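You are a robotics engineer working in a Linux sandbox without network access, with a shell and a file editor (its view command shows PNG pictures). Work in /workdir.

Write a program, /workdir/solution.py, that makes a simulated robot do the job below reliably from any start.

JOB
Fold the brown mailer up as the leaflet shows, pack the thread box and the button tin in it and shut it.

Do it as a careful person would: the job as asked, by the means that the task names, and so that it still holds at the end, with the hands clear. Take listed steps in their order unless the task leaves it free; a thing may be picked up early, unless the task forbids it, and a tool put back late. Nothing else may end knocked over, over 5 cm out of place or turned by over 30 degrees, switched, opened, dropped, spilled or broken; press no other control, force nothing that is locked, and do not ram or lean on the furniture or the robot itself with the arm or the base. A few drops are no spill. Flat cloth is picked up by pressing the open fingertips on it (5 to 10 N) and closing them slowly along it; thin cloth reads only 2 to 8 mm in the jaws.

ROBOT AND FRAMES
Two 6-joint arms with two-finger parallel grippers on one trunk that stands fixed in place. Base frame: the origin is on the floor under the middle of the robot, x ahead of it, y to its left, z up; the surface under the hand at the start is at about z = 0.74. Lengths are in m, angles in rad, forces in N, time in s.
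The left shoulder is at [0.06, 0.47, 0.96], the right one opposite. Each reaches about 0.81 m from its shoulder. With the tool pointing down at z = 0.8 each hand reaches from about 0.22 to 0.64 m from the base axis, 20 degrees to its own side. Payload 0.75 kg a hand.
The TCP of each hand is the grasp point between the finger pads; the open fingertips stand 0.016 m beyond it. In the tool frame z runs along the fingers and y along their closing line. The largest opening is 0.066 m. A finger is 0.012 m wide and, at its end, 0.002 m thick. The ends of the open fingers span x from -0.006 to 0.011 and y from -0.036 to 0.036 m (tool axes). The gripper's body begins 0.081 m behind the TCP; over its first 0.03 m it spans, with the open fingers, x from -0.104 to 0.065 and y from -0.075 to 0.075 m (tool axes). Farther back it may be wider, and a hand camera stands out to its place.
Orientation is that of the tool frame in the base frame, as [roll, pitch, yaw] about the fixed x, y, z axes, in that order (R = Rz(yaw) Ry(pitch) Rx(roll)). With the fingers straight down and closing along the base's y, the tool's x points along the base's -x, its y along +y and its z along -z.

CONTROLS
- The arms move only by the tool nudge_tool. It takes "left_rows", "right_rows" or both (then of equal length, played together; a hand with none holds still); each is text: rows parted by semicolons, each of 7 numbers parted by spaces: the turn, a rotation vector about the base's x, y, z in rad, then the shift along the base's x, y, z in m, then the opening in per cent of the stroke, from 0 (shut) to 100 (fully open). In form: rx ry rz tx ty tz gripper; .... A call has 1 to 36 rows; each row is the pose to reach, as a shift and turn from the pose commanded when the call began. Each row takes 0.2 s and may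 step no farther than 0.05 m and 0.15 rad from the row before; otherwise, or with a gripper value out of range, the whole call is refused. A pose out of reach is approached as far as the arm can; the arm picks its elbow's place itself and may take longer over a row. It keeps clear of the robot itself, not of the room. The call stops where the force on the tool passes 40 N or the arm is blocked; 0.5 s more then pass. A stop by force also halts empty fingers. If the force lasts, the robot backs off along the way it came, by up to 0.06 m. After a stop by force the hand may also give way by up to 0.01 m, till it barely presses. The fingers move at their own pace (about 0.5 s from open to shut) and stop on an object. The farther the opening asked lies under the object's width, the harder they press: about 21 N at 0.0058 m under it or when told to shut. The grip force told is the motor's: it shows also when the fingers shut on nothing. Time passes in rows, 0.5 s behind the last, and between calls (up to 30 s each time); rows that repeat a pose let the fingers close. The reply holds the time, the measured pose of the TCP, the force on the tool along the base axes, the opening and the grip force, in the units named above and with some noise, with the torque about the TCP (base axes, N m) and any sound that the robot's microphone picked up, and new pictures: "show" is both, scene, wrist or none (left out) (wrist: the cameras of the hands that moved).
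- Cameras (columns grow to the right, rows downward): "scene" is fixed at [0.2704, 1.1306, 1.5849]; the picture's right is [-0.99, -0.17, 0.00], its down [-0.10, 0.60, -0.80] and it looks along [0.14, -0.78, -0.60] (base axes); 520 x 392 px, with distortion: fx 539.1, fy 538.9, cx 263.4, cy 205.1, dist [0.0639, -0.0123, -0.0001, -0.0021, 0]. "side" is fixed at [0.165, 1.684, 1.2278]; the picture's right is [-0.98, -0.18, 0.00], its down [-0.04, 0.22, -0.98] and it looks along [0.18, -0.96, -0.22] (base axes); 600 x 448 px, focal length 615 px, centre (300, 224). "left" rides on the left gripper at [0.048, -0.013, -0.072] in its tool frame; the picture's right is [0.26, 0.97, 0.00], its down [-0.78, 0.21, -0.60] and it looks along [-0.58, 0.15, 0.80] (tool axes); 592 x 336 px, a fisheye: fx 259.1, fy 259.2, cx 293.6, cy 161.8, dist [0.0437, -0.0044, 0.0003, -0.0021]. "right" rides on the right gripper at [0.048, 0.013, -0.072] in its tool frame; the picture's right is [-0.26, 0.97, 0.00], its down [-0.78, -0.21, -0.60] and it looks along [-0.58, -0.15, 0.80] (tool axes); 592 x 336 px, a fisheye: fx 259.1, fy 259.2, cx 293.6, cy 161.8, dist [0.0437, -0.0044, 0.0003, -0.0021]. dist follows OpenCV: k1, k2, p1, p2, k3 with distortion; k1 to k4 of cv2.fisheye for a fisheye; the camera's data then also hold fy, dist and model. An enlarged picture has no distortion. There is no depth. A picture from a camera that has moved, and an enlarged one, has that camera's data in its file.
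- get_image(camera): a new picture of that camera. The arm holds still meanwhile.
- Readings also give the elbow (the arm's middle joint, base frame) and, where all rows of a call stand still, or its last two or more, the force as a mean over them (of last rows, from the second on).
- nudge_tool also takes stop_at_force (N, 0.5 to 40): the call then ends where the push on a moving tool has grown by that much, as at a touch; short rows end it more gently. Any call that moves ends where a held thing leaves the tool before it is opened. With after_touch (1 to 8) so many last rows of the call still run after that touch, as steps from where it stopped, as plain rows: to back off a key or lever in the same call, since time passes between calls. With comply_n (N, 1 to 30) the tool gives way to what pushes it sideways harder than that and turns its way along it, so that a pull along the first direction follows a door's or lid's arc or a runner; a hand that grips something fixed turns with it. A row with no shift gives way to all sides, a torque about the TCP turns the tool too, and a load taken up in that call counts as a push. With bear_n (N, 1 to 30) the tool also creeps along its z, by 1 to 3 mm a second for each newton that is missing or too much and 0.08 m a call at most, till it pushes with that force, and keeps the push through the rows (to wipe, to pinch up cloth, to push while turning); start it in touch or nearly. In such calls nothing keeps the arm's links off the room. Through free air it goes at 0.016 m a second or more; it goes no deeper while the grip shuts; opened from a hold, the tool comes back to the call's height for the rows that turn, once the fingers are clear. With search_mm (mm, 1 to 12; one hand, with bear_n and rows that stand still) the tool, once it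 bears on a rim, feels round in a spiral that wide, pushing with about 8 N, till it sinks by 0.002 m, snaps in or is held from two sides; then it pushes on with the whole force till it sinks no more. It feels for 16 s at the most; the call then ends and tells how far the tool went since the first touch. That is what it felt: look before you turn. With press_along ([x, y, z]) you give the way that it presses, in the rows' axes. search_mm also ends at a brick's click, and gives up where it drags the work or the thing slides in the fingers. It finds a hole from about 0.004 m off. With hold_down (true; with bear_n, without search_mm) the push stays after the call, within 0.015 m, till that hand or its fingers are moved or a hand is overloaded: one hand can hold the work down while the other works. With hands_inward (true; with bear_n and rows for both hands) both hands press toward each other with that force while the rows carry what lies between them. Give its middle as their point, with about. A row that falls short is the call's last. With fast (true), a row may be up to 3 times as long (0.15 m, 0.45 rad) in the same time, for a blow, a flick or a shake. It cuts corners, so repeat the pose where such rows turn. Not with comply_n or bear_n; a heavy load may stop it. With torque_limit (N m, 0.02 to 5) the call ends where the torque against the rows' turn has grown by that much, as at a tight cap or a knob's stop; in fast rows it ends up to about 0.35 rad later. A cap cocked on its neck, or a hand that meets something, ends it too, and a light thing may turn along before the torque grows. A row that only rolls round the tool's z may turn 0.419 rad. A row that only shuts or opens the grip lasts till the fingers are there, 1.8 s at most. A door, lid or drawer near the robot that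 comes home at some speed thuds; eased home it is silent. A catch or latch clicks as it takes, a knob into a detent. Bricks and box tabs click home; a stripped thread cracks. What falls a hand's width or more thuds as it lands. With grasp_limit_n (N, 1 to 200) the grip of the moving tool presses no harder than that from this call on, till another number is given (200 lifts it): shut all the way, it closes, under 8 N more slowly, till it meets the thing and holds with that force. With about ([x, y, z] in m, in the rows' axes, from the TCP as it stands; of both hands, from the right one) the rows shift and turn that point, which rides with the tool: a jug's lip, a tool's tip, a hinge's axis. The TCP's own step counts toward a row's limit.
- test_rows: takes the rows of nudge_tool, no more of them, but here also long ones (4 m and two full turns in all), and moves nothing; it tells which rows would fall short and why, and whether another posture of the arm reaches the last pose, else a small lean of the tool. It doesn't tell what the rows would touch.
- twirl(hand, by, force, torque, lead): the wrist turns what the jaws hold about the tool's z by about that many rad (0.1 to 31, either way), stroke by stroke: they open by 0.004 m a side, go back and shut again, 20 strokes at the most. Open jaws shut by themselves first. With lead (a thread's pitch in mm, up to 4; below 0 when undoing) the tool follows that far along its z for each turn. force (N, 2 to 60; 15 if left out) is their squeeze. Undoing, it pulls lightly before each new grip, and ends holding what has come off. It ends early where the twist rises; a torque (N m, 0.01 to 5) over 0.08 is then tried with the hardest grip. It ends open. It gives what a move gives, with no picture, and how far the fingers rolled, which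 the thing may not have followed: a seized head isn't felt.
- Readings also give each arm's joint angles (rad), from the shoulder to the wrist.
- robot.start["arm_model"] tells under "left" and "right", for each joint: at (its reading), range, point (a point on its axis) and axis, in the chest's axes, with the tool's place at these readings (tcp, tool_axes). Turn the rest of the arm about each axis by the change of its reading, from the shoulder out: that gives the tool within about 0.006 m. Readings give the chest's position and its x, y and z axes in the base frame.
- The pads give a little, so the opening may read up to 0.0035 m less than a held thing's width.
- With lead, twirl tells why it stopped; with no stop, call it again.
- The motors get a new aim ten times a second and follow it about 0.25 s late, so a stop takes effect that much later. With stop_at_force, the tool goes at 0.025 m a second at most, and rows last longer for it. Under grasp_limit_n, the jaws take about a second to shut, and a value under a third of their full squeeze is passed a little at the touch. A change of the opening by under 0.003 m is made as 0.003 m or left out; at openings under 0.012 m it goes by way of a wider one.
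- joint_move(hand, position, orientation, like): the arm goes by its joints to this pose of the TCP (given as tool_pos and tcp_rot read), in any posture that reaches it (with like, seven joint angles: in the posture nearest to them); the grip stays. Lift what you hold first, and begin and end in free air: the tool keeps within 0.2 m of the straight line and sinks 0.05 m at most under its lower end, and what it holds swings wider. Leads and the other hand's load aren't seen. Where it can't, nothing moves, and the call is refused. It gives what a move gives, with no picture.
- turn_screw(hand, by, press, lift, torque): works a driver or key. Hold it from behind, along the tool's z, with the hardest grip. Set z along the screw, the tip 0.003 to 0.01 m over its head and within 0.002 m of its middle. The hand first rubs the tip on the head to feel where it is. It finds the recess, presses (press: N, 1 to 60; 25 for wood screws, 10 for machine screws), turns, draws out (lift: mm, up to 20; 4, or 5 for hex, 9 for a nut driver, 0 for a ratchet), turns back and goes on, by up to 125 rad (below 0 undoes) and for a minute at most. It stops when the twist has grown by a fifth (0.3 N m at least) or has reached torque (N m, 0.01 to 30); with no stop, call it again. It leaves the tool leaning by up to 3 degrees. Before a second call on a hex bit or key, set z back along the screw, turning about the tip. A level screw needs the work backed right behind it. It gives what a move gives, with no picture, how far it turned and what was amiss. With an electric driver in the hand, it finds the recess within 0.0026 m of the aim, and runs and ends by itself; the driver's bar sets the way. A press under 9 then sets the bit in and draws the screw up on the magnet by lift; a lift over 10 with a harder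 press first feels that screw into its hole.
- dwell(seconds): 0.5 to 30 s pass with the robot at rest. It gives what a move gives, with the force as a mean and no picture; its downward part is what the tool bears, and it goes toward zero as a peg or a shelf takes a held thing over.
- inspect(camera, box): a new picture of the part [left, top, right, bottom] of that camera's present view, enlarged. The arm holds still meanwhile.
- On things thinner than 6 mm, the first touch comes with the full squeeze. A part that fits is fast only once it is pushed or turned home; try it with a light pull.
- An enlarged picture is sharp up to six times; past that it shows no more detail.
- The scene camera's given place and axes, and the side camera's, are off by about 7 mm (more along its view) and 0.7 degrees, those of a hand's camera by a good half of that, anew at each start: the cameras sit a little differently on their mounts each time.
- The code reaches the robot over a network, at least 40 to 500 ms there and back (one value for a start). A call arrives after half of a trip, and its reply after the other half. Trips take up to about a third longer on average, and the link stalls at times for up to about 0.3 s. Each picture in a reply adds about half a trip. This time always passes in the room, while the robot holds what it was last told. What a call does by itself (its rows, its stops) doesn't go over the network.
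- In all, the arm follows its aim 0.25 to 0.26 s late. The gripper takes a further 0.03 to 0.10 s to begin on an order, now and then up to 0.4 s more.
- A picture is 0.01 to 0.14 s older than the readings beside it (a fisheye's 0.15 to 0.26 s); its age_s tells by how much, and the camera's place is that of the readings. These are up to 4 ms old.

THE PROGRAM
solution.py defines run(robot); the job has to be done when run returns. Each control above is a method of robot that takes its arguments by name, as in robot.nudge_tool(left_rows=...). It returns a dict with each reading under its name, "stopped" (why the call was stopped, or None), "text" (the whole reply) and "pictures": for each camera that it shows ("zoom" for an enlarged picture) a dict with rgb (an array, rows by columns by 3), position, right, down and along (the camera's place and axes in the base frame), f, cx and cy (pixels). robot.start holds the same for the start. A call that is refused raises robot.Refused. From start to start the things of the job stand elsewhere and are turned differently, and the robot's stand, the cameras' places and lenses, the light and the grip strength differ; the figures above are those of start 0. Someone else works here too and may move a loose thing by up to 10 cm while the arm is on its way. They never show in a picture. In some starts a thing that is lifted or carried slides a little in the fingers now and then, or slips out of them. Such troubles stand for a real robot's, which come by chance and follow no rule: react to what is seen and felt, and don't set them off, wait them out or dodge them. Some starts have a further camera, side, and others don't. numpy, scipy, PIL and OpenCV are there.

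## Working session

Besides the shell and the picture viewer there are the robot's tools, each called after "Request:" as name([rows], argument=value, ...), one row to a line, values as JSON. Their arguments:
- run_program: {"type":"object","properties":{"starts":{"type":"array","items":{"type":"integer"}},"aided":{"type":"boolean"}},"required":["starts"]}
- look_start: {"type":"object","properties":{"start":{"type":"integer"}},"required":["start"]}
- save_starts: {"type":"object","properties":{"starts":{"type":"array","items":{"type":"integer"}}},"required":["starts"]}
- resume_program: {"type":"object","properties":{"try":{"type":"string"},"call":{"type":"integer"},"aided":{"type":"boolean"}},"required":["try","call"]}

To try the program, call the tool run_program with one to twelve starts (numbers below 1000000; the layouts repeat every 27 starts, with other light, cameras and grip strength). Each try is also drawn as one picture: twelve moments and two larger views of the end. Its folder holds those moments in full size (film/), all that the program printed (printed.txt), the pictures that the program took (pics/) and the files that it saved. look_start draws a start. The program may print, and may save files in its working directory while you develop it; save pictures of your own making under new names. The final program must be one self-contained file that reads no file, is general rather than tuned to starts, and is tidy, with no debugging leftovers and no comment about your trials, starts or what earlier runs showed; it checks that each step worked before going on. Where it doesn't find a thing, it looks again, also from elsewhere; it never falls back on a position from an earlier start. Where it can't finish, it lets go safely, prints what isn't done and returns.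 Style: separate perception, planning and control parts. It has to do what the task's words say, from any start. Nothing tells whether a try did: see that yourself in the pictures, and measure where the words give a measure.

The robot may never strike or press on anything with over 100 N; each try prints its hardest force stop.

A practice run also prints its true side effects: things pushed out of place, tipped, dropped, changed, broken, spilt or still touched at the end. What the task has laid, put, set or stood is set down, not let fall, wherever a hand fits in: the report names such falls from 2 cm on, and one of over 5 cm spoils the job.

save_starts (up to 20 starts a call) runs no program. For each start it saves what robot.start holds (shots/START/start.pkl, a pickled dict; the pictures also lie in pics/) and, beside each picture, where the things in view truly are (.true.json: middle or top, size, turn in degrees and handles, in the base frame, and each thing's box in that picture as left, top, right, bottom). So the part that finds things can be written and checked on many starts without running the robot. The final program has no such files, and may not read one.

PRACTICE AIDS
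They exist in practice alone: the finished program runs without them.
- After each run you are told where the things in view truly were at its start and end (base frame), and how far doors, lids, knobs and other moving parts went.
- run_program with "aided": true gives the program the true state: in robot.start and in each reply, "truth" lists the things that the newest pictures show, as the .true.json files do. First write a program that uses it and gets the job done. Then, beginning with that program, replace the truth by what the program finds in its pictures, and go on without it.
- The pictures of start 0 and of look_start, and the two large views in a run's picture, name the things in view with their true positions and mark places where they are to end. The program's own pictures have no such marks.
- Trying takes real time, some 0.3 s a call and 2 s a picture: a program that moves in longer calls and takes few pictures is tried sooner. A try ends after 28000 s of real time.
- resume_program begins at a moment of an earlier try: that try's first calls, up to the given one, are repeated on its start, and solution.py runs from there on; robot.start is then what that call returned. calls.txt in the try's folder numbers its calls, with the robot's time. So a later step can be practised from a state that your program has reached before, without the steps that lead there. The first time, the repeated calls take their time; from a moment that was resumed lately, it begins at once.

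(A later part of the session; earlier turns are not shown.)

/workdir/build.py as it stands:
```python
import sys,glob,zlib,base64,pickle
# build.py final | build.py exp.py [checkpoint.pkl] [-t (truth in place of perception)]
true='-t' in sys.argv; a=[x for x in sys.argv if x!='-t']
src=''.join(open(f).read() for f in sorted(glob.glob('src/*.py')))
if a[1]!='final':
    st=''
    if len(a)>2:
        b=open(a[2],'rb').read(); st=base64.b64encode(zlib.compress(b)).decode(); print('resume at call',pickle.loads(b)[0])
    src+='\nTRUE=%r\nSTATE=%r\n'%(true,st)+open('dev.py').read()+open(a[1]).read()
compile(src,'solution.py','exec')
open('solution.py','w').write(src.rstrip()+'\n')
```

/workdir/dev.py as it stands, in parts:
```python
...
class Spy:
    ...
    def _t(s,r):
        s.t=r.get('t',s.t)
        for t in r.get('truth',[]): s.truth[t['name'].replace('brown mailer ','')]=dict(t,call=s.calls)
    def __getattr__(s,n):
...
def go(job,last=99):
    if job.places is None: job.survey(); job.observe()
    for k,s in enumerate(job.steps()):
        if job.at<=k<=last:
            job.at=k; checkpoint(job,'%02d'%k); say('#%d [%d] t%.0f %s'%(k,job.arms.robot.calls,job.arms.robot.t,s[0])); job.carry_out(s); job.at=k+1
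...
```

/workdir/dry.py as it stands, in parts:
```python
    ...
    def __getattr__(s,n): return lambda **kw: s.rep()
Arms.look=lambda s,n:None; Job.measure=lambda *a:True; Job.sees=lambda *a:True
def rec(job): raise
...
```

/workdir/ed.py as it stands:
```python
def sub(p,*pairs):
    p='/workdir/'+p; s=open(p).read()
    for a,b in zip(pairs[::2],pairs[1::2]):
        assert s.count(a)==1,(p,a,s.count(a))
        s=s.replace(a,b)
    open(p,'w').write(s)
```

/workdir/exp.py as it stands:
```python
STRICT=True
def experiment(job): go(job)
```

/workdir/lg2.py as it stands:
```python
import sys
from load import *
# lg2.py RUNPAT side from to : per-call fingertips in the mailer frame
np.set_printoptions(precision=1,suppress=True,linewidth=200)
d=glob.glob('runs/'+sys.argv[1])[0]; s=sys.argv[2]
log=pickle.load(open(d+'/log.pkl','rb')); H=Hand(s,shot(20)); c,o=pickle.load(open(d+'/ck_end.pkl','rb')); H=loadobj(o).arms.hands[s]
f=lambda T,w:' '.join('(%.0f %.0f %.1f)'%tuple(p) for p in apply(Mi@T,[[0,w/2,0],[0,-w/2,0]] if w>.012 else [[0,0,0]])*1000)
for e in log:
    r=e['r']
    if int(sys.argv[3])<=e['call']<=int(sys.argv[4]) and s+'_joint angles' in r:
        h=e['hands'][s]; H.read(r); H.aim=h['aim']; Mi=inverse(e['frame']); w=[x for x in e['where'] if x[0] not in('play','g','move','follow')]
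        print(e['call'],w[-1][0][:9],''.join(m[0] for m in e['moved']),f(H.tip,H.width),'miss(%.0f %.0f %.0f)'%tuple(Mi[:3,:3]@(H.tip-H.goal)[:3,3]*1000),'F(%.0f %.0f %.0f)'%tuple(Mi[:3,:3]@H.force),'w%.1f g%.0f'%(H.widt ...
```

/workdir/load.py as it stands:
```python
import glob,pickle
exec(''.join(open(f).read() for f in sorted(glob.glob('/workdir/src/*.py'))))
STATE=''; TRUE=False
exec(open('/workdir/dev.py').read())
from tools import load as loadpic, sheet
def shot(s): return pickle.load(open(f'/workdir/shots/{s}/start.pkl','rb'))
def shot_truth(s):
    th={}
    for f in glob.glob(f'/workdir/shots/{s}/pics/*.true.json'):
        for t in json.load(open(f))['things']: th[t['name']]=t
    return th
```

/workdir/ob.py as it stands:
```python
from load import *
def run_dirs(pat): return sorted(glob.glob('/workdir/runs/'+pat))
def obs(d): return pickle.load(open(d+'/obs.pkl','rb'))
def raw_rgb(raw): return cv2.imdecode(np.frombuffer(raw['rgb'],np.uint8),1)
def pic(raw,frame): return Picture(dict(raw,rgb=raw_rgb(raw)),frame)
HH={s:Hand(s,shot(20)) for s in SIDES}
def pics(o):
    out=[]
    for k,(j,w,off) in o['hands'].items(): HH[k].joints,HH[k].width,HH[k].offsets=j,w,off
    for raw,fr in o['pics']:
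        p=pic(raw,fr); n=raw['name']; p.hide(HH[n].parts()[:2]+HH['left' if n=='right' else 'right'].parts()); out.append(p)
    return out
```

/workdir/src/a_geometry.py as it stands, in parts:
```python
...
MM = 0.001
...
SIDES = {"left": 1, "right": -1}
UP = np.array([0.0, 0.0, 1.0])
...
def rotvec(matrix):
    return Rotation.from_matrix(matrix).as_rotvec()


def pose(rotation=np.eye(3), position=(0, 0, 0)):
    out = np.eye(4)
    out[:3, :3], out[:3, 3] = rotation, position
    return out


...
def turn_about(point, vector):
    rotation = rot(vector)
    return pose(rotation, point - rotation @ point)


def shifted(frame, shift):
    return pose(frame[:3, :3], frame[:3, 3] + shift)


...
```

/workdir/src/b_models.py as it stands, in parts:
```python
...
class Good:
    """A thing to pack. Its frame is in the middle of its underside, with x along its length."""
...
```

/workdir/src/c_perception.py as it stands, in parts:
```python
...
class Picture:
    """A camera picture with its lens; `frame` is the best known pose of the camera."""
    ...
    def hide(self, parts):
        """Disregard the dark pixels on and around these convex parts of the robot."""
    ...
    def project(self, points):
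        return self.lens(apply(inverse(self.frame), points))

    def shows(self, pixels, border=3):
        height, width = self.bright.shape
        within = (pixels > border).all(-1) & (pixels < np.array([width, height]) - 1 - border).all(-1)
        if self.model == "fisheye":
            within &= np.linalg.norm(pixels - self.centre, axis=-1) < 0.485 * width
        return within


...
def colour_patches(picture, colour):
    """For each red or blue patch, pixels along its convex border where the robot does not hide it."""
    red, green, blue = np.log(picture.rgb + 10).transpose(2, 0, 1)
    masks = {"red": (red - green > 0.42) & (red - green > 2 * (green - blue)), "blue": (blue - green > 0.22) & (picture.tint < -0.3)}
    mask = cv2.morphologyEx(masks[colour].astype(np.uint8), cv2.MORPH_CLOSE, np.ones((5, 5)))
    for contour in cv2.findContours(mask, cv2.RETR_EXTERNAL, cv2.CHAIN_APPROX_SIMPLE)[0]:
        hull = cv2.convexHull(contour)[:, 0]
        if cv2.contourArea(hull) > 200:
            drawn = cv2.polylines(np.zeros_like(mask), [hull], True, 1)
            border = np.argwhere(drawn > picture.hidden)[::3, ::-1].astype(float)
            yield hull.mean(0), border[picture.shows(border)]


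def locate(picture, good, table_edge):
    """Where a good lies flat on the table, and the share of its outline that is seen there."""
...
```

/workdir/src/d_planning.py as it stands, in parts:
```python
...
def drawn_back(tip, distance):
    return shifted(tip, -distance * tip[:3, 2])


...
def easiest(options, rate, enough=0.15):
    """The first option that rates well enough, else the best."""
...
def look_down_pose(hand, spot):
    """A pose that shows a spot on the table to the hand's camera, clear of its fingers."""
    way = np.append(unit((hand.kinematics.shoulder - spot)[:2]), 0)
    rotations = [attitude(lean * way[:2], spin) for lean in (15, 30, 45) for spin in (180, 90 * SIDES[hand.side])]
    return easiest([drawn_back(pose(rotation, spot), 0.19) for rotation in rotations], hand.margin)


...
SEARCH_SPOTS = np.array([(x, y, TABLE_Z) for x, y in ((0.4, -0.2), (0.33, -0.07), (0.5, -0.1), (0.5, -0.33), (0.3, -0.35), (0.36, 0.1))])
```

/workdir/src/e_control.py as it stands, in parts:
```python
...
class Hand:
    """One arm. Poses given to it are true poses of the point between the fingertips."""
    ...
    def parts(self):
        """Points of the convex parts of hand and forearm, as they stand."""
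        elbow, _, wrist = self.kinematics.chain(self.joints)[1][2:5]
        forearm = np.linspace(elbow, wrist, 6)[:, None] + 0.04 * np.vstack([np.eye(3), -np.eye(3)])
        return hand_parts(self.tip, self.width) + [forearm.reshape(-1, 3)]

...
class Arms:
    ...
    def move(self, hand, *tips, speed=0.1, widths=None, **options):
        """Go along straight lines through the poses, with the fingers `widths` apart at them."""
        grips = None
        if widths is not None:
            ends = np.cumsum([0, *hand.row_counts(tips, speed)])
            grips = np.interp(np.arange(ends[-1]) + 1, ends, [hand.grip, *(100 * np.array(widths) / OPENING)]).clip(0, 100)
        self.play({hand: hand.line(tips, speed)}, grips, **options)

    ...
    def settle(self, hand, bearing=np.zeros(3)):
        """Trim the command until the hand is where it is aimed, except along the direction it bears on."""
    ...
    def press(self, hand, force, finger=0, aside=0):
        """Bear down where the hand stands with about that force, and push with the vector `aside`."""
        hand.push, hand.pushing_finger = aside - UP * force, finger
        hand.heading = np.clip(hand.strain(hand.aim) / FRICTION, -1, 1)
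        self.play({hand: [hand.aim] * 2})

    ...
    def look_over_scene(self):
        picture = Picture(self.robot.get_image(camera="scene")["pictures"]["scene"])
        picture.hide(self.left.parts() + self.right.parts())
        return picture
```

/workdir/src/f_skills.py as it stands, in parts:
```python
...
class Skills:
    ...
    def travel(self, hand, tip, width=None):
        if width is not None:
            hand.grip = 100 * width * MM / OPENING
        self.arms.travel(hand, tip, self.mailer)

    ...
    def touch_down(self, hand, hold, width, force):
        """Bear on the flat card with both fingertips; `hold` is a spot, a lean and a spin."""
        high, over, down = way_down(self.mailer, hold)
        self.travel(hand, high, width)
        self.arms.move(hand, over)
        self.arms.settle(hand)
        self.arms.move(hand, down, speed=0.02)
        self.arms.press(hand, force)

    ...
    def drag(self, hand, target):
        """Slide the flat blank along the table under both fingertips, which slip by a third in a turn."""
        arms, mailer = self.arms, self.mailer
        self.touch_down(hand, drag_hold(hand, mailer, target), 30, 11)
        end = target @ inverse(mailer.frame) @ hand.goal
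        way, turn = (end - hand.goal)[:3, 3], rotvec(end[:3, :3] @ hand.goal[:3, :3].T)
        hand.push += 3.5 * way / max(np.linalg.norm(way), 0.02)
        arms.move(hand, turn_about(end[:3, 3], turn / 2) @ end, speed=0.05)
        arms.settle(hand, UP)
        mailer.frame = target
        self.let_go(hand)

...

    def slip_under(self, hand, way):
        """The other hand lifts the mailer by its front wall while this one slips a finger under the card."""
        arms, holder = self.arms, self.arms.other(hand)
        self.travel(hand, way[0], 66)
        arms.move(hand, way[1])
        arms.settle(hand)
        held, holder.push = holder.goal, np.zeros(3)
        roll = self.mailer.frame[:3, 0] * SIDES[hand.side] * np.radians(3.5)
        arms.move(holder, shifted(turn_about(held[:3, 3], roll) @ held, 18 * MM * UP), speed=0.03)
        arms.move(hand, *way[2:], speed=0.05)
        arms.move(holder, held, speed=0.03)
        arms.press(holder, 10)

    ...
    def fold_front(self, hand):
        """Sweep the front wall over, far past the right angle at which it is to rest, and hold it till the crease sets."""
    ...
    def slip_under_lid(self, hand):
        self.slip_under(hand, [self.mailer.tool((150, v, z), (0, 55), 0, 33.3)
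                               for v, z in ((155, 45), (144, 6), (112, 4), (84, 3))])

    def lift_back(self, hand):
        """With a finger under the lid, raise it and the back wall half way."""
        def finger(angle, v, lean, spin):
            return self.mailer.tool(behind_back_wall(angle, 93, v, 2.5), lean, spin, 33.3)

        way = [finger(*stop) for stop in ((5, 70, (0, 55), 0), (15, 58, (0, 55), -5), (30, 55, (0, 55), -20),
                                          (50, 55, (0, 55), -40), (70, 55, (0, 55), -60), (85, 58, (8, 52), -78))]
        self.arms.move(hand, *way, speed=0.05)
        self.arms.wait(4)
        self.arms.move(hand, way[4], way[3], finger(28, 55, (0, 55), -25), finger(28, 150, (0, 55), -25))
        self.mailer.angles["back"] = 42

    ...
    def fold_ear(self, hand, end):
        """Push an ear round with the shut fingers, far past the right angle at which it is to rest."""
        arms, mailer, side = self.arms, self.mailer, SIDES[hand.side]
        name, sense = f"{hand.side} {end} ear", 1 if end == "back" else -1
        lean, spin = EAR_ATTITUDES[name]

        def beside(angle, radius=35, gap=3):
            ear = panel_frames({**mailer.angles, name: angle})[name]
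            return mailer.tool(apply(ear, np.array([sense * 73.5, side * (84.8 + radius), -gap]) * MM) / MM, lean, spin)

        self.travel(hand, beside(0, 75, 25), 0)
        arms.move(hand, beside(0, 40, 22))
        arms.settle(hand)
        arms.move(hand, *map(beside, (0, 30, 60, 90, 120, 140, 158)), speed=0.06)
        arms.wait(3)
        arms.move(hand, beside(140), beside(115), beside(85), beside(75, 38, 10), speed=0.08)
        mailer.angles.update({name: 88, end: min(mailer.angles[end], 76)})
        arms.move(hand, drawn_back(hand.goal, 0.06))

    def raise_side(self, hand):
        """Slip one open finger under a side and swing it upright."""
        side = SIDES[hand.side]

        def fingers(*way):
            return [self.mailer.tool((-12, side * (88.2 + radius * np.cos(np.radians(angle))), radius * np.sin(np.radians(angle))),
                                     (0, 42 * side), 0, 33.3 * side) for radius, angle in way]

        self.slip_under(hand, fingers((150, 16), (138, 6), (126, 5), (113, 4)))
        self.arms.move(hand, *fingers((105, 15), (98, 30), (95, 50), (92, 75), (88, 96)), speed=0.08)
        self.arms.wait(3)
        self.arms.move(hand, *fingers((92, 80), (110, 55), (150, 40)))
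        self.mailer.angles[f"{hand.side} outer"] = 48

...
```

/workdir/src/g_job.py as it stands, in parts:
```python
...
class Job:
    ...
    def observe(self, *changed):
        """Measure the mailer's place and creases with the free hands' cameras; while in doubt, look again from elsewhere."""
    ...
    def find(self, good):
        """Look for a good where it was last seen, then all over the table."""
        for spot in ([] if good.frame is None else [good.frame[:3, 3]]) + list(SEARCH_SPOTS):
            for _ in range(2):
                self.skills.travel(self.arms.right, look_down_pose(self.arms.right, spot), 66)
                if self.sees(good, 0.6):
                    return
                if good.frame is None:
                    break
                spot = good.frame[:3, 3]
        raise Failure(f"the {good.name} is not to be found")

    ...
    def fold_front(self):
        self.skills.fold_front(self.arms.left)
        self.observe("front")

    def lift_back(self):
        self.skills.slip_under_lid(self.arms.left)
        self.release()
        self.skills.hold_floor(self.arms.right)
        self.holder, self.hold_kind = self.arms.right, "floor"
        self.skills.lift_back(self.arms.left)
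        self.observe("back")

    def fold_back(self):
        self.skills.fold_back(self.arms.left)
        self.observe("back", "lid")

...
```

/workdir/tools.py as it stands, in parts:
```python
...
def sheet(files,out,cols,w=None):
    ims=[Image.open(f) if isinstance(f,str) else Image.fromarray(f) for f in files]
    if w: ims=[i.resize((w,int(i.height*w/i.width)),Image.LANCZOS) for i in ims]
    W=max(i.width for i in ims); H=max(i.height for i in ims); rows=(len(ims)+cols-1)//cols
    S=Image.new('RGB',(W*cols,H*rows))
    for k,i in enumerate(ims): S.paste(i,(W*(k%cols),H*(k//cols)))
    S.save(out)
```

```bash
cd /workdir && python3 lg2.py 061_start8 left 121 141 | awk '$3=="l"|| $3 ~ /^\(/'; python3 lg2.py 061_start8 right 120 141 | cut -c1-70; echo; python3 lg2.py 061_start8 left 195 213 | awk '$3=="l"|| $3 ~ /^\(/'; python3 lg2.py 061_start8 right 209 212 | cut -c1-70; echo;  python3 lg2.py 061_start1 left 201 206;  python3 lg2.py 061_start8 left 228 235; grep -A9 "^#2" runs/061_start1/say.txt | cut -c1-100; ls runs/061_start8/film runs/061_start1/film
```

```text
121 call l (152 155 44.5) (152 117 98.2) miss(2 0 -1) F(-10 -1 4) w65.7 g0  
122 call l (153 143 7.0) (152 105 60.7) miss(2 -1 1) F(-10 1 5) w65.7 g0  
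123 call l (148 143 5.1) (148 106 59.1) miss(-2 -0 -1) F(2 1 2) w65.7 g0  
124 call l (148 145 2.4) (150 108 56.0) miss(-1 2 -4) F(13 2 -8) w65.7 g0  
126 call l (148 87 1.1) (149 49 54.8) miss(-2 3 -2) F(-10 1 6) w65.7 g0  
138 call l (59 59 91.7) (-4 54 110.5) miss(-3 1 -1) F(9 -1 -6) w65.7 g0  
139 call  (57 59 91.5) (-6 55 110.3) miss(-5 1 -1) F(8 -1 -5) w65.7 g0  
140 call l (136 152 43.5) (108 117 92.2) miss(1 2 2) F(-10 -2 4) w65.7 g0  
141 call l (14 147 181.9) (4 104 229.9) miss(-3 1 -2) F(10 0 -2) w65.7 g0  
121 call l (-56 -29 39.1) miss(1 -6 -3) F(4 10 15) w2.6 g16  
122 call l (-56 -29 38.3) miss(1 -7 -4) F(4 9 14) w2.6 g16  
123 call l (-56 -29 38.3) miss(1 -7 -4) F(4 9 15) w2.6 g16  
124 call l (-56 -29 38.3) miss(1 -7 -4) F(4 8 14) w2.6 g16  
125 call r (-56 -28 48.2) miss(1 -5 -12) F(11 17 -9) w2.6 g16  
126 call l (-52 -29 49.0) miss(5 -6 -11) F(10 15 -7) w2.6 g16  
127 call r (-50 -28 40.5) miss(7 -6 -2) F(-9 -15 3) w2.6 g16  
128 call r (-54 -31 35.4) miss(3 -8 -7) F(7 13 14) w3.3 g16  
129 call r (-52 -31 36.0) miss(6 -9 -6) F(3 2 4) w2.6 g14  
130 call r (-62 -31 37.3) (-37 -32 37.3) miss(8 -9 -5) F(4 8 0) w25.7 
131 call r (-67 -67 71.7) (-41 -68 71.6) miss(4 -6 -9) F(6 8 -7) w25.7
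132 call r (4 -94 64.8) miss(-0 -2 -6) F(2 2 3) w0.0 g11  
133 call r (16 -70 9.4) miss(-1 -2 -3) F(-8 -15 4) w0.0 g11  
134 call r (19 -65 14.6) miss(1 3 3) F(-9 -12 5) w0.0 g11  
135 call r (15 -71 6.0) miss(-2 -3 -6) F(1 1 1) w0.0 g11  
136 call r (19 -66 4.8) miss(1 2 2) F(-7 -13 6) w0.0 g11  
137 call r (14 -74 1.9) miss(-4 -6 -1) F(9 16 15) w0.0 g12  
138 call l (15 -76 1.5) miss(-3 -8 -1) F(7 11 17) w0.0 g11  
139 call  (15 -76 1.5) miss(-3 -8 -1) F(5 11 17) w0.0 g12  
140 call l (14 -76 0.7) miss(-4 -8 -2) F(5 10 18) w0.0 g11  
141 call l (15 -76 2.1) miss(-3 -8 -1) F(5 8 19) w0.0 g11  

195 call l (152 156 47.4) (152 118 100.9) miss(2 1 2) F(-10 -1 4) w65.7 g0  
196 call l (153 145 6.2) (153 107 60.0) miss(3 1 -0) F(-11 -1 5) w65.7 g0  
197 call l (150 143 4.1) (150 105 57.9) miss(-0 -1 -2) F(10 3 -7) w65.7 g0  
198 call l (147 143 5.1) (148 105 59.0) miss(-2 -1 -1) F(10 0 -8) w65.7 g0  
200 call l (145 84 1.8) (146 46 55.4) miss(-4 0 -2) F(-7 1 2) w65.7 g0  
210 call l (61 67 89.0) (-2 61 108.3) miss(-1 9 -3) F(6 1 -7) w66.0 g1  
211 call  (61 67 90.1) (-2 62 109.2) miss(-1 9 -2) F(6 1 -7) w66.0 g1  
212 call l (133 151 42.8) (105 117 91.4) miss(-2 2 1) F(-9 -2 4) w65.7 g0  
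213 call l (11 149 180.6) (1 106 228.9) miss(-6 3 -3) F(10 0 -3) w65.7 g0  
209 call r (16 -70 1.5) miss(-2 -2 -1) F(5 10 19) w0.0 g0  
210 call l (17 -72 1.1) miss(-1 -4 -2) F(4 8 21) w0.0 g0  
211 call  (16 -72 0.7) miss(-1 -4 -2) F(4 7 20) w0.0 g0  
212 call l (17 -72 2.1) miss(-1 -4 -1) F(2 7 20) w0.0 g0  

202 call l (152 153 26.6) (128 148 47.0) miss(1 0 0) F(-10 -2 4) w31.5 g0  
203 call l (2 47 56.6) miss(1 2 -0) F(8 -3 -2) w0.0 g11  
204 call l (8 41 35.5) miss(0 1 9) F(1 -2 -2) w0.0 g0 row 5 (left hand): the force on the tool passed i 
205 call  (8 40 35.0) miss(-0 -0 -0) F(3 -2 9) w0.0 g0  
206 call  (8 40 35.0) miss(-0 -0 -0) F(2 -1 9) w0.0 g0  
228 call l (138 150 35.6) miss(-2 0 -1) F(-13 -2 4) w5.6 g0  
229 call l (3 46 58.3) miss(2 1 2) F(10 -3 -2) w0.0 g8  
230 call l (16 41 32.0) miss(8 1 5) F(7 -2 14) w0.0 g9  
231 call l (13 41 29.5) miss(6 1 3) F(9 -2 13) w0.0 g9  
232 call l (13 41 28.8) miss(5 1 2) F(12 -1 13) w0.0 g8  
233 call  (7 41 25.3) miss(-1 1 -1) F(8 -1 10) w0.0 g8  
234 call l (92 153 70.8) miss(1 3 -4) F(15 1 -5) w0.0 g8  
235 call l (13 146 183.5) (4 102 231.9) miss(-0 -1 -0) F(11 1 -2) w66.0 g0  
#2 [86] t164 lift the back wall
 O[92] q0.90 (356 216 y-1) d(2 3 0)  LFE=-0/-10 RFE=0/-10
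 O[103] q0.89 (354 214 y1) d(1 2 -0)  LFE=-0/-10 RFE=0/-10
 O[123] q0.86 (361 202 y-6) d(-0 3 -0)  back=1/0 LFE=-0/-10 RFE=0/-10
 O[129] q0.90 (363 202 y-6) d(2 3 -0)  LFE=0/-10 RFE=0/-10
 O[137] q0.87 (352 215 y1) d(0 4 0)  LFE=0/-10 RFE=0/-10
 O[156] q0.74 (360 202 y-4) d(0 2 -0)  back=11/12 LFE=0/-10 RFE=0/-10
 O[162] q0.86 (361 201 y-4) d(1 2 0) t12 front=96/87 back=1/? LT=10/0 LFE=-9/-10 LW=36/? RFE=-10/-10
 O[171] q0.89 (351 209 y1) d(-0 3 0)  back=15/14 LT=4/0
 O[189] q0.89 (349 207 y0) d(1 3 0)  back=43/43
runs/061_start1/film:
00_0s.png
01_22s.png
02_54s.png
03_73s.png
04_95s.png
05_118s.png
06_148s.png
07_187s.png
08_221s.png
09_263s.png
10_334s.png
11_384s.png

runs/061_start8/film:
00_0s.png
01_40s.png
02_67s.png
03_104s.png
04_153s.png
05_213s.png
06_271s.png
07_374s.png
08_516s.png
09_678s.png
10_760s.png
11_863s.png
```

```bash
cd /workdir
cat > t.py <<'E'
from ob import *
O=[o for o in obs(run_dirs('061_start8')[0]) if o['kind']=='good' and o['changed']=='button tin']
ims=[]
g=Good("button tin", (53, 53, 17), "blue", True)
for k in (0,1,3,4):
    o=O[k]; p=pics(o)[0]; im=np.clip(p.rgb,0,255).astype(np.uint8).copy()
    t=o['truth'].get('button tin')
    for mid,b in colour_patches(p,'blue'):
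        for x,y in b: im[int(y),int(x)]=(255,0,0)
    px=p.project(np.array(t['centre'])); x,y=np.clip(px.astype(int),[70,50],[520,285]); print(px, p.rgb[y-15:y+16:10,x].round(), p.tint[y-15:y+16:10,x].round(2))
    ims.append(cv2.resize(im[y-50:y+50,x-70:x+70],None,fx=3,fy=3,interpolation=cv2.INTER_NEAREST))
sheet(ims,'v/a.png',4)
E
python3 t.py
```

```text
[192.7  -7.1] [[185. 193. 186.]
 [142. 161. 171.]
 [176. 198. 210.]
 [183. 204. 216.]] [ 0.2 -0.  -0.  -0. ]
[289.   39.6] [[227. 240. 252.]
 [182. 204. 245.]
 [248. 253. 255.]
 [189. 209. 249.]] [ 0.1 -0.1  0.1 -0.1]
[302.1  59.3] [[165. 196. 254.]
 [250. 255. 255.]
 [224. 240. 254.]
 [255. 255. 255.]] [-0.3  0.1  0.   0.2]
[128.5 109.3] [[100. 110. 116.]
 [188. 218. 252.]
 [122. 160. 220.]
 [163. 192. 233.]] [ 0.  -0.1 -0.4 -0.2]
```

View /workdir/v/a.png

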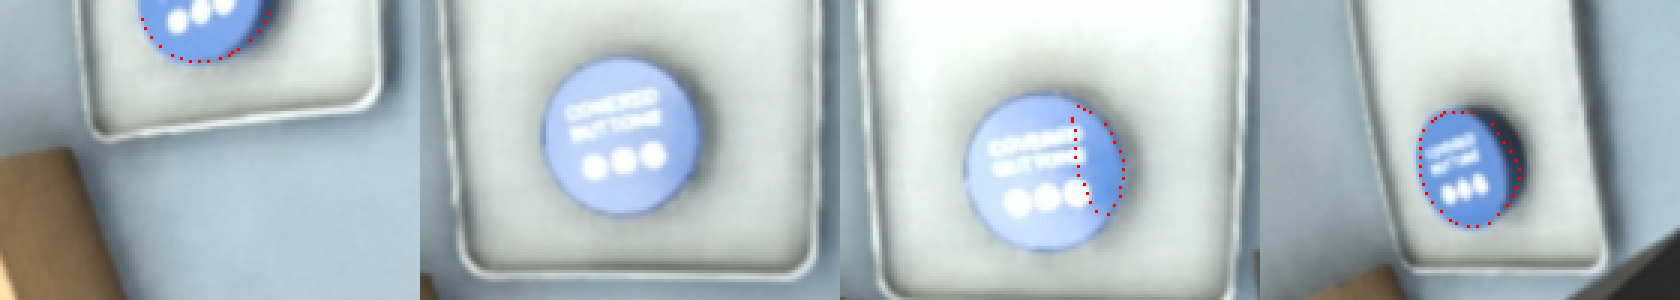

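```bash
cd /workdir && python3 - <<'E'
from ed import sub
sub('src/c_perception.py',
"""    masks = {"red": (red - green > 0.42) & (red - green > 2 * (green - blue)), "blue": (blue - green > 0.22) & (picture.tint < -0.3)}
    mask = cv2.morphologyEx(masks[colour].astype(np.uint8), cv2.MORPH_CLOSE, np.ones((5, 5)))
    for contour in cv2.findContours(mask, cv2.RETR_EXTERNAL, cv2.CHAIN_APPROX_SIMPLE)[0]:
        hull = cv2.convexHull(contour)[:, 0]
        if cv2.contourArea(hull) > 200:
            drawn = cv2.polylines(np.zeros_like(mask), [hull], True, 1)
            border = np.argwhere(drawn > picture.hidden)[::3, ::-1].astype(float)
            yield hull.mean(0), border[picture.shows(border)]
""","""    strength = {"red": (red - green - 0.8 * (green - blue)) / 4, "blue": blue - green - 0.5 * (green - red)}[colour]
    strength = cv2.GaussianBlur(strength - np.median(strength[picture.card < 0]), (0, 0), 0.8) * (picture.hidden == 0)
    for least in (0.06, 0.12):  # glare makes a lid pale
        mask = cv2.morphologyEx((strength > least).astype(np.uint8), cv2.MORPH_CLOSE, np.ones((3, 3)))
        for contour in cv2.findContours(mask, cv2.RETR_EXTERNAL, cv2.CHAIN_APPROX_SIMPLE)[0]:
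            hull = cv2.convexHull(contour)[:, 0]
            if cv2.contourArea(hull) > 150:
                drawn = cv2.polylines(np.zeros_like(mask), [hull], True, 1)
                border = np.argwhere(drawn > cv2.dilate(picture.hidden, np.ones((3, 3))))[::3, ::-1].astype(float)
                yield hull.mean(0), border[picture.shows(border)]
""")
E
cat > gd.py <<'E'
# gd.py RUNPAT | shots : offline check of locate()
from ob import *
import sys,time
G={g.name:g for g in (Good("thread box", (80, 46, 18), "red", False), Good("button tin", (53, 53, 17), "blue", True))}
def rep(p,g,t,edge=.2):
    f,q=locate(p,g,edge)
    if t is None: return '%.2f(-)'%q
    if f is None: return '0' if p.shows(p.project(np.array(t['centre']))) else '.'
    return '%.2f(%.0f %.0f%s)'%(q,*(f[:2,3]-t['centre'][:2])*1000,'' if g.round else ' %.0f'%((np.degrees(rotvec(f[:3,:3])[2])-t['yaw']+90)%180-90))
if sys.argv[1]=='shots':
    for n in range(27):
        S=shot(n); T=shot_truth(n); out=[]
        for c in ('scene','right'):
            p=Picture(S['pictures'][c]); hs=[Hand(s,S) for s in SIDES]; p.hide(hs[0].parts()+(hs[1].parts() if c=='scene' else hs[1].parts()[:2]))
            out+=[rep(p,g,T.get(k),T['brown mailer']['centre'][0]-.1) for k,g in G.items()]
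        print(n,*out)
else:
    for d in run_dirs(sys.argv[1]):
        print(d[-12:],*['%d%s %s'%(o['call'],o['changed'][0],rep(pics(o)[0],G[o['changed']],o['truth'].get(o['changed']))) for o in obs(d) if o['kind']=='good'],sep=' | ')
E
time python3 gd.py '061_start8'; time python3 gd.py shots
```

```text
s/061_start8 | 383t . | 385t . | 387t . | 389t 1.07(-3 4 -0) | 392t 1.05(-6 2 -0) | 416t 1.06(-8 0 0) | 425t 1.07(-4 2 -0) | 427b 0.89(-71 232) | 429b 0.98(-5 4) | 431b 0.66(-72 230) | 433b 1.00(-6 3) | 435b 0.97(-5 6) | 437b 0.98(-6 3) | 439b 0.84(-88 237) | 441b 0.47(-102 233)
0 0.86(-5 4 -1) 1.00(-5 1) 0.81(10 -4 0) 1.02(11 -3)
1 0 0.57(-7 12) 0.97(9 -11 -2) 0.99(10 -11)
2 0 0 1.07(-3 2 0) 1.00(-1 0)
3 0.71(-21 11 10) 1.01(-19 3) 0.65(6 -44 -2) 0.99(8 -48)
4 0.95(3 8 -1) 0.93(4 7) 1.06(14 -16 1) 0.68(98 -35)
5 0.88(-6 -9 1) 0.97(-3 -8) . 0.26(366 -152)
6 0.86(-8 -2 -1) 0.95(-7 1) . 0.58(-1 -23)
7 0 0.99(7 2) 0.93(-22 -1 -5) 0.71(-30 -4)
8 0.76(0 -25 49) 0.91(100 -28) 0.31(-29 -5 18) 0.50(83 -42)
9 0.98(-2 5 9) 0.79(1 90) 1.08(-9 17 1) 0.99(-9 17)
10 1.02(0 3 1) 0.99(1 5) 1.02(55 -9 2) 1.02(48 -9)
11 0.86(-8 -8 -1) 0.96(-6 -6) 0.90(-11 -2 -4) 0.96(-8 2)
12 1.03(0 3 2) 1.01(-0 1) 0.99(-18 -2 -1) 0.70(-51 79)
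13 1.06(-5 -6 1) 1.00(-4 -5) 0.95(-7 -7 -3) 1.02(-2 -3)
14 0.92(2 14 -1) 0.97(2 14) 0.92(23 9 0) 1.02(27 7)
15 0.88(-1 5 2) 0.65(-87 19) 1.08(22 1 2) 1.00(26 4)
16 1.09(4 -0 1) 0.93(-51 68) 0.88(-6 4 -1) 0.97(-9 4)
17 0.53(9 3 1) 0.62(-46 72) 0.61(15 -11 2) 1.02(24 -12)
18 0.52(19 4 1) 0.99(21 3) 1.07(9 5 1) 0.98(8 4)
19 1.04(11 -7 2) 0.90(11 -7) 0.94(3 -15 1) 1.05(1 -20)
20 0.98(2 -6 -2) 0.98(2 -12) 0.87(-5 13 3) 1.00(-1 15)
21 1.06(12 -21 -3) 0.73(12 -90) 0.77(-21 -16 0) 0.98(-18 -16)
22 0.52(6 -2 1) 0.62(-75 -26) 0.92(-4 -14 -1) 0.97(-5 -14)
23 0 0 1.02(11 6 1) 1.01(12 5)
24 0.47(-9 7 50) 0.74(8 -90) 0.90(-10 21 -1) 0.97(-7 18)
25 1.05(-4 -8 0) 0.91(-2 -6) 1.05(12 -8 0) 1.02(10 -7)
26 0.55(4 3 2) 0.80(3 3) 0.19(29 45 1) 1.02(-3 -2)
real	0m1.858s
user	0m1.803s
sys	0m0.164s

real	0m10.943s
user	0m10.921s
sys	0m0.236s
```

```bash
cd /workdir && python3 - <<'E'
from ed import sub
sub('src/c_perception.py','0.8 * (green - blue)) / 4, "blue": blue - green - 0.5 * (green - red)}','0.8 * abs(green - blue)) / 4, "blue": blue - green - 0.5 * abs(green - red)}')
E
python3 gd.py '061_start8'; python3 gd.py shots | paste - - 
```

```text
s/061_start8 | 383t . | 385t . | 387t . | 389t 1.09(-3 4 -1) | 392t 1.05(-6 2 -0) | 416t 1.06(-7 0 0) | 425t 1.04(-4 3 0) | 427b 0.41(-3 4) | 429b 0.98(-5 4) | 431b 0.35(-220 -273) | 433b 1.00(-6 3) | 435b 0.97(-5 6) | 437b 0.98(-6 3) | 439b . | 441b .
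0 0.86(-5 4 -1) 1.06(-5 -0) 0.82(10 -4 0) 1.02(11 -3)	1 0 0.57(-7 12) 0.97(9 -11 -2) 0.99(10 -11)
2 0 0 1.07(-3 2 1) 1.00(-1 0)	3 0.71(-21 11 10) 1.01(-19 3) 0.51(6 -41 -2) 0.99(8 -48)
4 0.95(2 9 -1) 0.97(4 8) 1.08(14 -17 1) .	5 0.90(-6 -9 1) 0.97(-3 -9) 0.14(-6 7 -1) 0.28(348 -147)
6 0.86(-8 -2 -1) 1.00(-8 1) . 0.58(-1 -23)	7 0 0.99(7 2) 0.95(-22 -2 -5) 0.71(-30 -4)
8 0.93(11 -26 -2) 0 0.33(5 -6 2) .	9 0.98(-2 5 9) 0.97(-4 -2) 1.08(-9 17 1) 0.99(-9 17)
10 1.02(0 3 1) 0.99(0 5) 0.67(54 -7 -0) 1.02(48 -9)	11 0.89(-8 -8 -1) 0.96(-6 -6) 0.92(-11 -2 -2) 0.96(-8 2)
12 1.05(-0 3 3) 1.01(-1 2) 0.99(-18 -2 -1) 0.44(-22 -1)	13 1.08(-5 -6 1) 1.00(-4 -5) 0.92(-6 -6 -2) 1.02(-2 -3)
14 0.92(2 15 -2) 0.97(2 14) 0.92(23 9 -0) 1.02(27 7)	15 0.88(-1 5 2) 0.63(-0 6) 1.08(22 1 2) 1.00(26 4)
16 1.09(4 -1 1) 0.95(4 -4) 0.88(-6 4 -2) 0.97(-9 4)	17 0.55(9 4 1) 0 0.57(16 -10 2) 1.02(24 -12)
18 0.52(19 4 1) 0.99(21 3) 1.07(9 5 1) 1.00(8 4)	19 1.04(11 -7 2) 0.90(11 -7) 0.94(3 -15 1) 1.05(1 -20)
20 0.98(2 -6 -2) 0.98(1 -14) 0.89(-5 14 3) 1.00(-1 15)	21 1.06(12 -21 -3) 0.99(11 -24) 0.77(-21 -15 0) 0.98(-18 -16)
22 0.52(5 -4 -4) 0.43(-293 81) 0.92(-4 -13 2) 0.97(-5 -14)	23 0 0 1.02(11 6 1) 1.01(12 5)
24 0.47(-10 6 50) 0.59(-3 -24) 0.92(-10 21 1) 1.00(-6 19)	25 1.05(-4 -8 -0) 0.94(-3 -7) 1.06(13 -8 0) 1.02(9 -7)
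26 0.55(4 3 2) 0.80(4 3) 0.19(29 43 -1) 1.02(-3 -2)	
```

```bash
cd /workdir && python3 - <<'E'
from ed import sub
sub('src/f_skills.py',
"""        arms.settle(hand)
        arms.press(hand, 10)
        mailer.frame = target""","""        arms.settle(hand, UP)
        arms.press(hand, 10)
        mailer.frame = target""",
"""    def slip_under(self, hand, way):
        \"\"\"The other hand lifts the mailer by its front wall while this one slips a finger under the card.\"\"\"""",
"""    def slip_under(self, hand, way, rise, tilt):
        \"\"\"The other hand lifts and tilts the mailer by its front wall while this one slips a finger under the card.\"\"\"""",
"""        held, holder.push = holder.goal, np.zeros(3)
        roll = self.mailer.frame[:3, 0] * SIDES[hand.side] * np.radians(3.5)
        arms.move(holder, shifted(turn_about(held[:3, 3], roll) @ held, 18 * MM * UP), speed=0.03)
        arms.move(hand, *way[2:], speed=0.05)
""","""        held, trim, holder.push = holder.goal, holder.trim, np.zeros(3)
        roll = self.mailer.frame[:3, 0] * SIDES[hand.side] * np.radians(tilt)
        arms.move(holder, shifted(turn_about(held[:3, 3], roll) @ held, rise * MM * UP), speed=0.03)
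        arms.settle(holder)
        arms.move(hand, *way[2:], speed=0.05)
        holder.trim = trim
""",
"((155, 45), (144, 6), (112, 4), (84, 3))])","((155, 45), (144, 7), (70, 5))], 36, 8)",
"((5, 70, (0, 55), 0), (15, 58, (0, 55), -5)","((8, 64, (0, 55), 0), (15, 56, (0, 55), -5)",
"(126, 5), (113, 4)))","(126, 5), (111, 4)), 18, 3.5)",
"""        self.travel(hand, beside(0, 75, 25), 0)
        arms.move(hand, beside(0, 40, 22))
""","""        now = min(0, mailer.angles[name])
        self.travel(hand, beside(now, 75, 22), 0)
        arms.move(hand, beside(now, 40, 18))
""",
"*map(beside, (0, 30, 60,","*map(beside, (now, 30, 60,")
sub('src/g_job.py',
"""        self.skills.fold_front(self.arms.left)
        self.observe("front")""","""        self.skills.fold_front(self.arms.left)
        self.observe("front", "left front ear", "right front ear")""",
"""        self.skills.lift_back(self.arms.left)
        self.observe("back")""","""        self.skills.lift_back(self.arms.left)
        self.observe("back", "left wing")""",
"""self.observe("back", "lid")""","""self.observe("back", "lid", "left back ear", "right back ear")""",
"""        \"\"\"Look for a good where it was last seen, then all over the table.\"\"\"
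        for spot in ([] if good.frame is None else [good.frame[:3, 3]]) + list(SEARCH_SPOTS):
""","""        \"\"\"Look for a good where it was last seen or where the scene camera shows it, then all over the table.\"\"\"
        guesses = good.frame, locate(self.arms.look_over_scene(), good, self.table_edge)[0]
        for spot in [frame[:3, 3] for frame in guesses if frame is not None] + list(SEARCH_SPOTS):
""")
sub('src/d_planning.py',
"    return easiest([drawn_back(pose(rotation, spot), 0.19) for rotation in rotations], hand.margin)",
"""    spots = [spot + way * max(0, np.linalg.norm((hand.kinematics.shoulder - spot)[:2]) - reach) for reach in (1, 0.6)]
    return easiest([drawn_back(pose(rotation, spot), 0.19) for spot in spots for rotation in rotations], hand.margin)""")
E
sed -i 's/^Arms.look=lambda s,n:None;/Arms.look=lambda s,n:None; Arms.look_over_scene=lambda s:None; Job.find=lambda *a:None;/' dry.py; python3 dry.py 20 8 1 3
```

```text
20 done 635 s
  6 fold_ear 1336  right margin 0.08 gap 99 
  7 fold_ear 1336  right margin 0.06 gap 99 
  7 fold_ear 1338  right margin 0.08 gap 99 
8 done 650 s
1 done 630 s
3 done 647 s
```

```bash
cd /workdir && python3 build.py exp.py
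```

```text
(no output)
```

Request:
run_program(starts=[1,8], aided=true)

```text
start 1: the program ran to its end; ended at 258 s after 142 calls; force stops 1, the hardest at 47 N; side effects: parcel back is still touched; parcel right side is still touched; picture: runs/062_start1/film.png
truly, at the start (base frame, m): brown mailer middle [0.313, 0.189, 0.741], turned -86.0 degrees; thread box middle [0.367, -0.094, 0.753], turned -76.0 degrees; brown mailer inside top [0.317, 0.19, 0.743], turned -86.0 degrees; button tin middle [0.286, -0.119, 0.752], turned -62.0 degrees; brown mailer back wall middle [0.394, 0.196, 0.741], turned to -0.0 degrees (shut 90.0, open 0.0); brown mailer left back ear middle [0.384, 0.303, 0.741], turned to 0.0 degrees (shut 90.0, open 0.0); brown mailer lid middle [0.473, 0.202, 0.741], turned to -0.0 degrees (shut 90.0, open 0.0); brown mailer left lid wing middle [0.466, 0.3, 0.741], turned to 0.0 degrees (shut 90.0, open 0.0); brown mailer left outer wall middle [0.304, 0.307, 0.741], turned to -0.0 degrees (shut 90.0, open 0.0); brown mailer left wall top middle [0.301, 0.34, 0.741], turned to -0.0 degrees (shut 90.0, open 0.0); brown mailer right back ear middle [0.401, 0.088, 0.741], turned to 0.0 degrees (shut 90.0, open 0.0); brown mailer tuck flap middle [0.549, 0.207, 0.741], turned to -0.0 degrees (shut 90.0, open 0.0); brown mailer right lid wing middle [0.481, 0.103, 0.741], turned to 0.0 degrees (shut 90.0, open 0.0); brown mailer left inner wall middle [0.299, 0.372, 0.741], turned to -0.0 degrees (shut 90.0, open 0.0); brown mailer front wall middle [0.233, 0.183, 0.741], turned to 0.0 degrees (shut 90.0, open 0.0); brown mailer left front ear middle [0.225, 0.29, 0.741], turned to -0.0 degrees (shut 90.0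, open 0.0)
truly, at the end (base frame, m): brown mailer middle [0.345, 0.202, 0.741], turned -89.0 degrees; thread box middle [0.367, -0.094, 0.753], turned -76.0 degrees; brown mailer inside top [0.349, 0.202, 0.743], turned -89.0 degrees; button tin middle [0.286, -0.119, 0.752], turned -62.0 degrees; brown mailer right wall top middle [0.348, 0.051, 0.742], turned to 0.4 degrees (shut 90.0, open 0.0); brown mailer right outer wall middle [0.347, 0.084, 0.741], turned to -0.0 degrees (shut 90.0, open 0.0); brown mailer right inner wall middle [0.349, 0.019, 0.742], turned to 0.0 degrees (shut 90.0, open 0.0); brown mailer back wall middle [0.374, 0.202, 0.761], turned to 138.8 degrees (shut 90.0, open 0.0); brown mailer right front ear middle [0.29, 0.093, 0.769], turned to -7.1 degrees (shut 90.0, open 0.0); brown mailer right back ear middle [0.379, 0.095, 0.762], turned to -6.4 degrees (shut 90.0, open 0.0); brown mailer lid middle [0.314, 0.201, 0.813], turned to 1.1 degrees (shut 90.0, open 0.0); brown mailer right lid wing middle [0.315, 0.102, 0.812], turned to 0.9 degrees (shut 90.0, open 0.0); brown mailer left back ear middle [0.374, 0.31, 0.762], turned to -6.3 degrees (shut 90.0, open 0.0); brown mailer left lid wing middle [0.309, 0.299, 0.81], turned to 10.7 degrees (shut 90.0, open 0.0); brown mailer front wall middle [0.291, 0.2, 0.771], turned to 85.5 degrees (shut 90.0, open 0.0); brown mailer left outer wall middle [0.342, 0.32, 0.742], turned to 0.0 degrees (shut 90.0, open 0.0)
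truly, parts that move: brown mailer back wall turns from 90 (shut) to 0 (open) degrees: -0 at the start, -0 to 138.8 on the way, 138.8 at the end; brown mailer left back ear turns from 90 (shut) to 0 (open) degrees: 0 at the start, -7.7 to 0.4 on the way, -6.3 at the end; brown mailer lid turns from 90 (shut) to 0 (open) degrees: -0 at the start, -0 to 3.3 on the way, 1.1 at the end; brown mailer left lid wing turns from 90 (shut) to 0 (open) degrees: 0 at the start, 0 to 12.1 on the way, 10.7 at the end; brown mailer left outer wall turns from 90 (shut) to 0 (open) degrees: -0 at the start, -0 to 0.8 on the way, 0 at the end; brown mailer left wall top turns from 90 (shut) to 0 (open) degrees: -0 at the start, -0 to -0 on the way, -0 at the end; brown mailer right back ear turns from 90 (shut) to 0 (open) degrees: 0 at the start, -8.1 to 1.3 on the way, -6.4 at the end; brown mailer tuck flap turns from 90 (shut) to 0 (open) degrees: -0 at the start, -0 to -0 on the way, 0 at the end
step 3 FAILURE RuntimeError strict experiment:1920 go:1912 carry_out:1792 recover:1904

start 8: the program ran to its end; ended at 592 s after 296 calls; force stops 1, the hardest at 46 N; side effects: parcel front is still touched; parcel right inner is still touched; picture: runs/062_start8/film.png
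truly, at the start (base frame, m): brown mailer middle [0.404, 0.17, 0.741], turned -85.0 degrees; thread box middle [0.561, -0.13, 0.753], turned -106.0 degrees; brown mailer inside top [0.408, 0.171, 0.743], turned -85.0 degrees; button tin middle [0.478, -0.113, 0.752], turned -92.0 degrees; brown mailer left outer wall middle [0.393, 0.288, 0.741], turned to -0.0 degrees (shut 90.0, open 0.0); brown mailer left back ear middle [0.473, 0.285, 0.741], turned to 0.0 degrees (shut 90.0, open 0.0); brown mailer left wall top middle [0.39, 0.321, 0.741], turned to -0.0 degrees (shut 90.0, open 0.0); brown mailer left front ear middle [0.315, 0.27, 0.741], turned to -0.0 degrees (shut 90.0, open 0.0); brown mailer back wall middle [0.485, 0.178, 0.741], turned to -0.0 degrees (shut 90.0, open 0.0); brown mailer front wall middle [0.323, 0.163, 0.741], turned to 0.0 degrees (shut 90.0, open 0.0); brown mailer left inner wall middle [0.387, 0.352, 0.741], turned to -0.0 degrees (shut 90.0, open 0.0); brown mailer left lid wing middle [0.555, 0.283, 0.741], turned to 0.0 degrees (shut 90.0, open 0.0); brown mailer lid middle [0.564, 0.185, 0.741], turned to -0.0 degrees (shut 90.0, open 0.0); brown mailer right outer wall middle [0.415, 0.053, 0.741], turned to -0.0 degrees (shut 90.0, open 0.0); brown mailer right back ear middle [0.493, 0.071, 0.741], turned to 0.0 degrees (shut 90.0, open 0.0); brown mailer right front ear middle [0.335, 0.056, 0.741], turned to -0.0 degrees (shut 90.0, open 0.0)
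truly, at the end (base frame, m): brown mailer middle [0.398, 0.085, 0.741], turned -89.0 degrees; thread box middle [0.56, -0.137, 0.753], turned -102.0 degrees; brown mailer inside top [0.402, 0.085, 0.743], turned -89.0 degrees; button tin middle [0.476, -0.124, 0.752], turned -89.0 degrees; brown mailer right inner wall middle [0.399, -0.01, 0.798], turned to 72.7 degrees (shut 90.0, open 0.0); brown mailer front wall middle [0.345, 0.084, 0.771], turned to 87.8 degrees (shut 90.0, open 0.0); brown mailer right front ear middle [0.369, 0.002, 0.77], turned to 96.9 degrees (shut 90.0, open 0.0); brown mailer right wall top middle [0.4, -0.039, 0.791], turned to 47.7 degrees (shut 90.0, open 0.0); brown mailer left front ear middle [0.366, 0.173, 0.77], turned to 79.6 degrees (shut 90.0, open 0.0); brown mailer right outer wall middle [0.4, -0.022, 0.765], turned to 51.9 degrees (shut 90.0, open 0.0); brown mailer right lid wing middle [0.468, -0.013, 0.849], turned to -0.2 degrees (shut 90.0, open 0.0); brown mailer right back ear middle [0.464, -0.02, 0.768], turned to -21.3 degrees (shut 90.0, open 0.0); brown mailer left back ear middle [0.43, 0.172, 0.773], turned to 85.3 degrees (shut 90.0, open 0.0); brown mailer left outer wall middle [0.396, 0.203, 0.742], turned to 0.2 degrees (shut 90.0, open 0.0); brown mailer back wall middle [0.454, 0.086, 0.771], turned to 80.5 degrees (shut 90.0, open 0.0); brown mailer lid middle [0.466, 0.086, 0.849], turned to 1.0 degrees (shut 90.0, open 0.0)
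truly, parts that move: brown mailer left outer wall turns from 90 (shut) to 0 (open) degrees: -0 at the start, -0 to 3.9 on the way, 0.2 at the end; brown mailer left back ear turns from 90 (shut) to 0 (open) degrees: 0 at the start, -35.1 to 150 on the way, 85.3 at the end; brown mailer left wall top turns from 90 (shut) to 0 (open) degrees: -0 at the start, -0 to 0.8 on the way, 0.7 at the end; brown mailer left front ear turns from 90 (shut) to 0 (open) degrees: -0 at the start, -12.4 to 150.6 on the way, 79.6 at the end; brown mailer back wall turns from 90 (shut) to 0 (open) degrees: -0 at the start, -0 to 150.1 on the way, 80.5 at the end; brown mailer front wall turns from 90 (shut) to 0 (open) degrees: 0 at the start, 0 to 142.4 on the way, 87.8 at the end; brown mailer left inner wall turns from 90 (shut) to 0 (open) degrees: -0 at the start, -0 to 0.5 on the way, 0.5 at the end; brown mailer left lid wing turns from 90 (shut) to 0 (open) degrees: 0 at the start, 0 to 13.2 on the way, 8.2 at the end
step 9 FAILURE RuntimeError strict experiment:1920 go:1912 carry_out:1792 recover:1904
```

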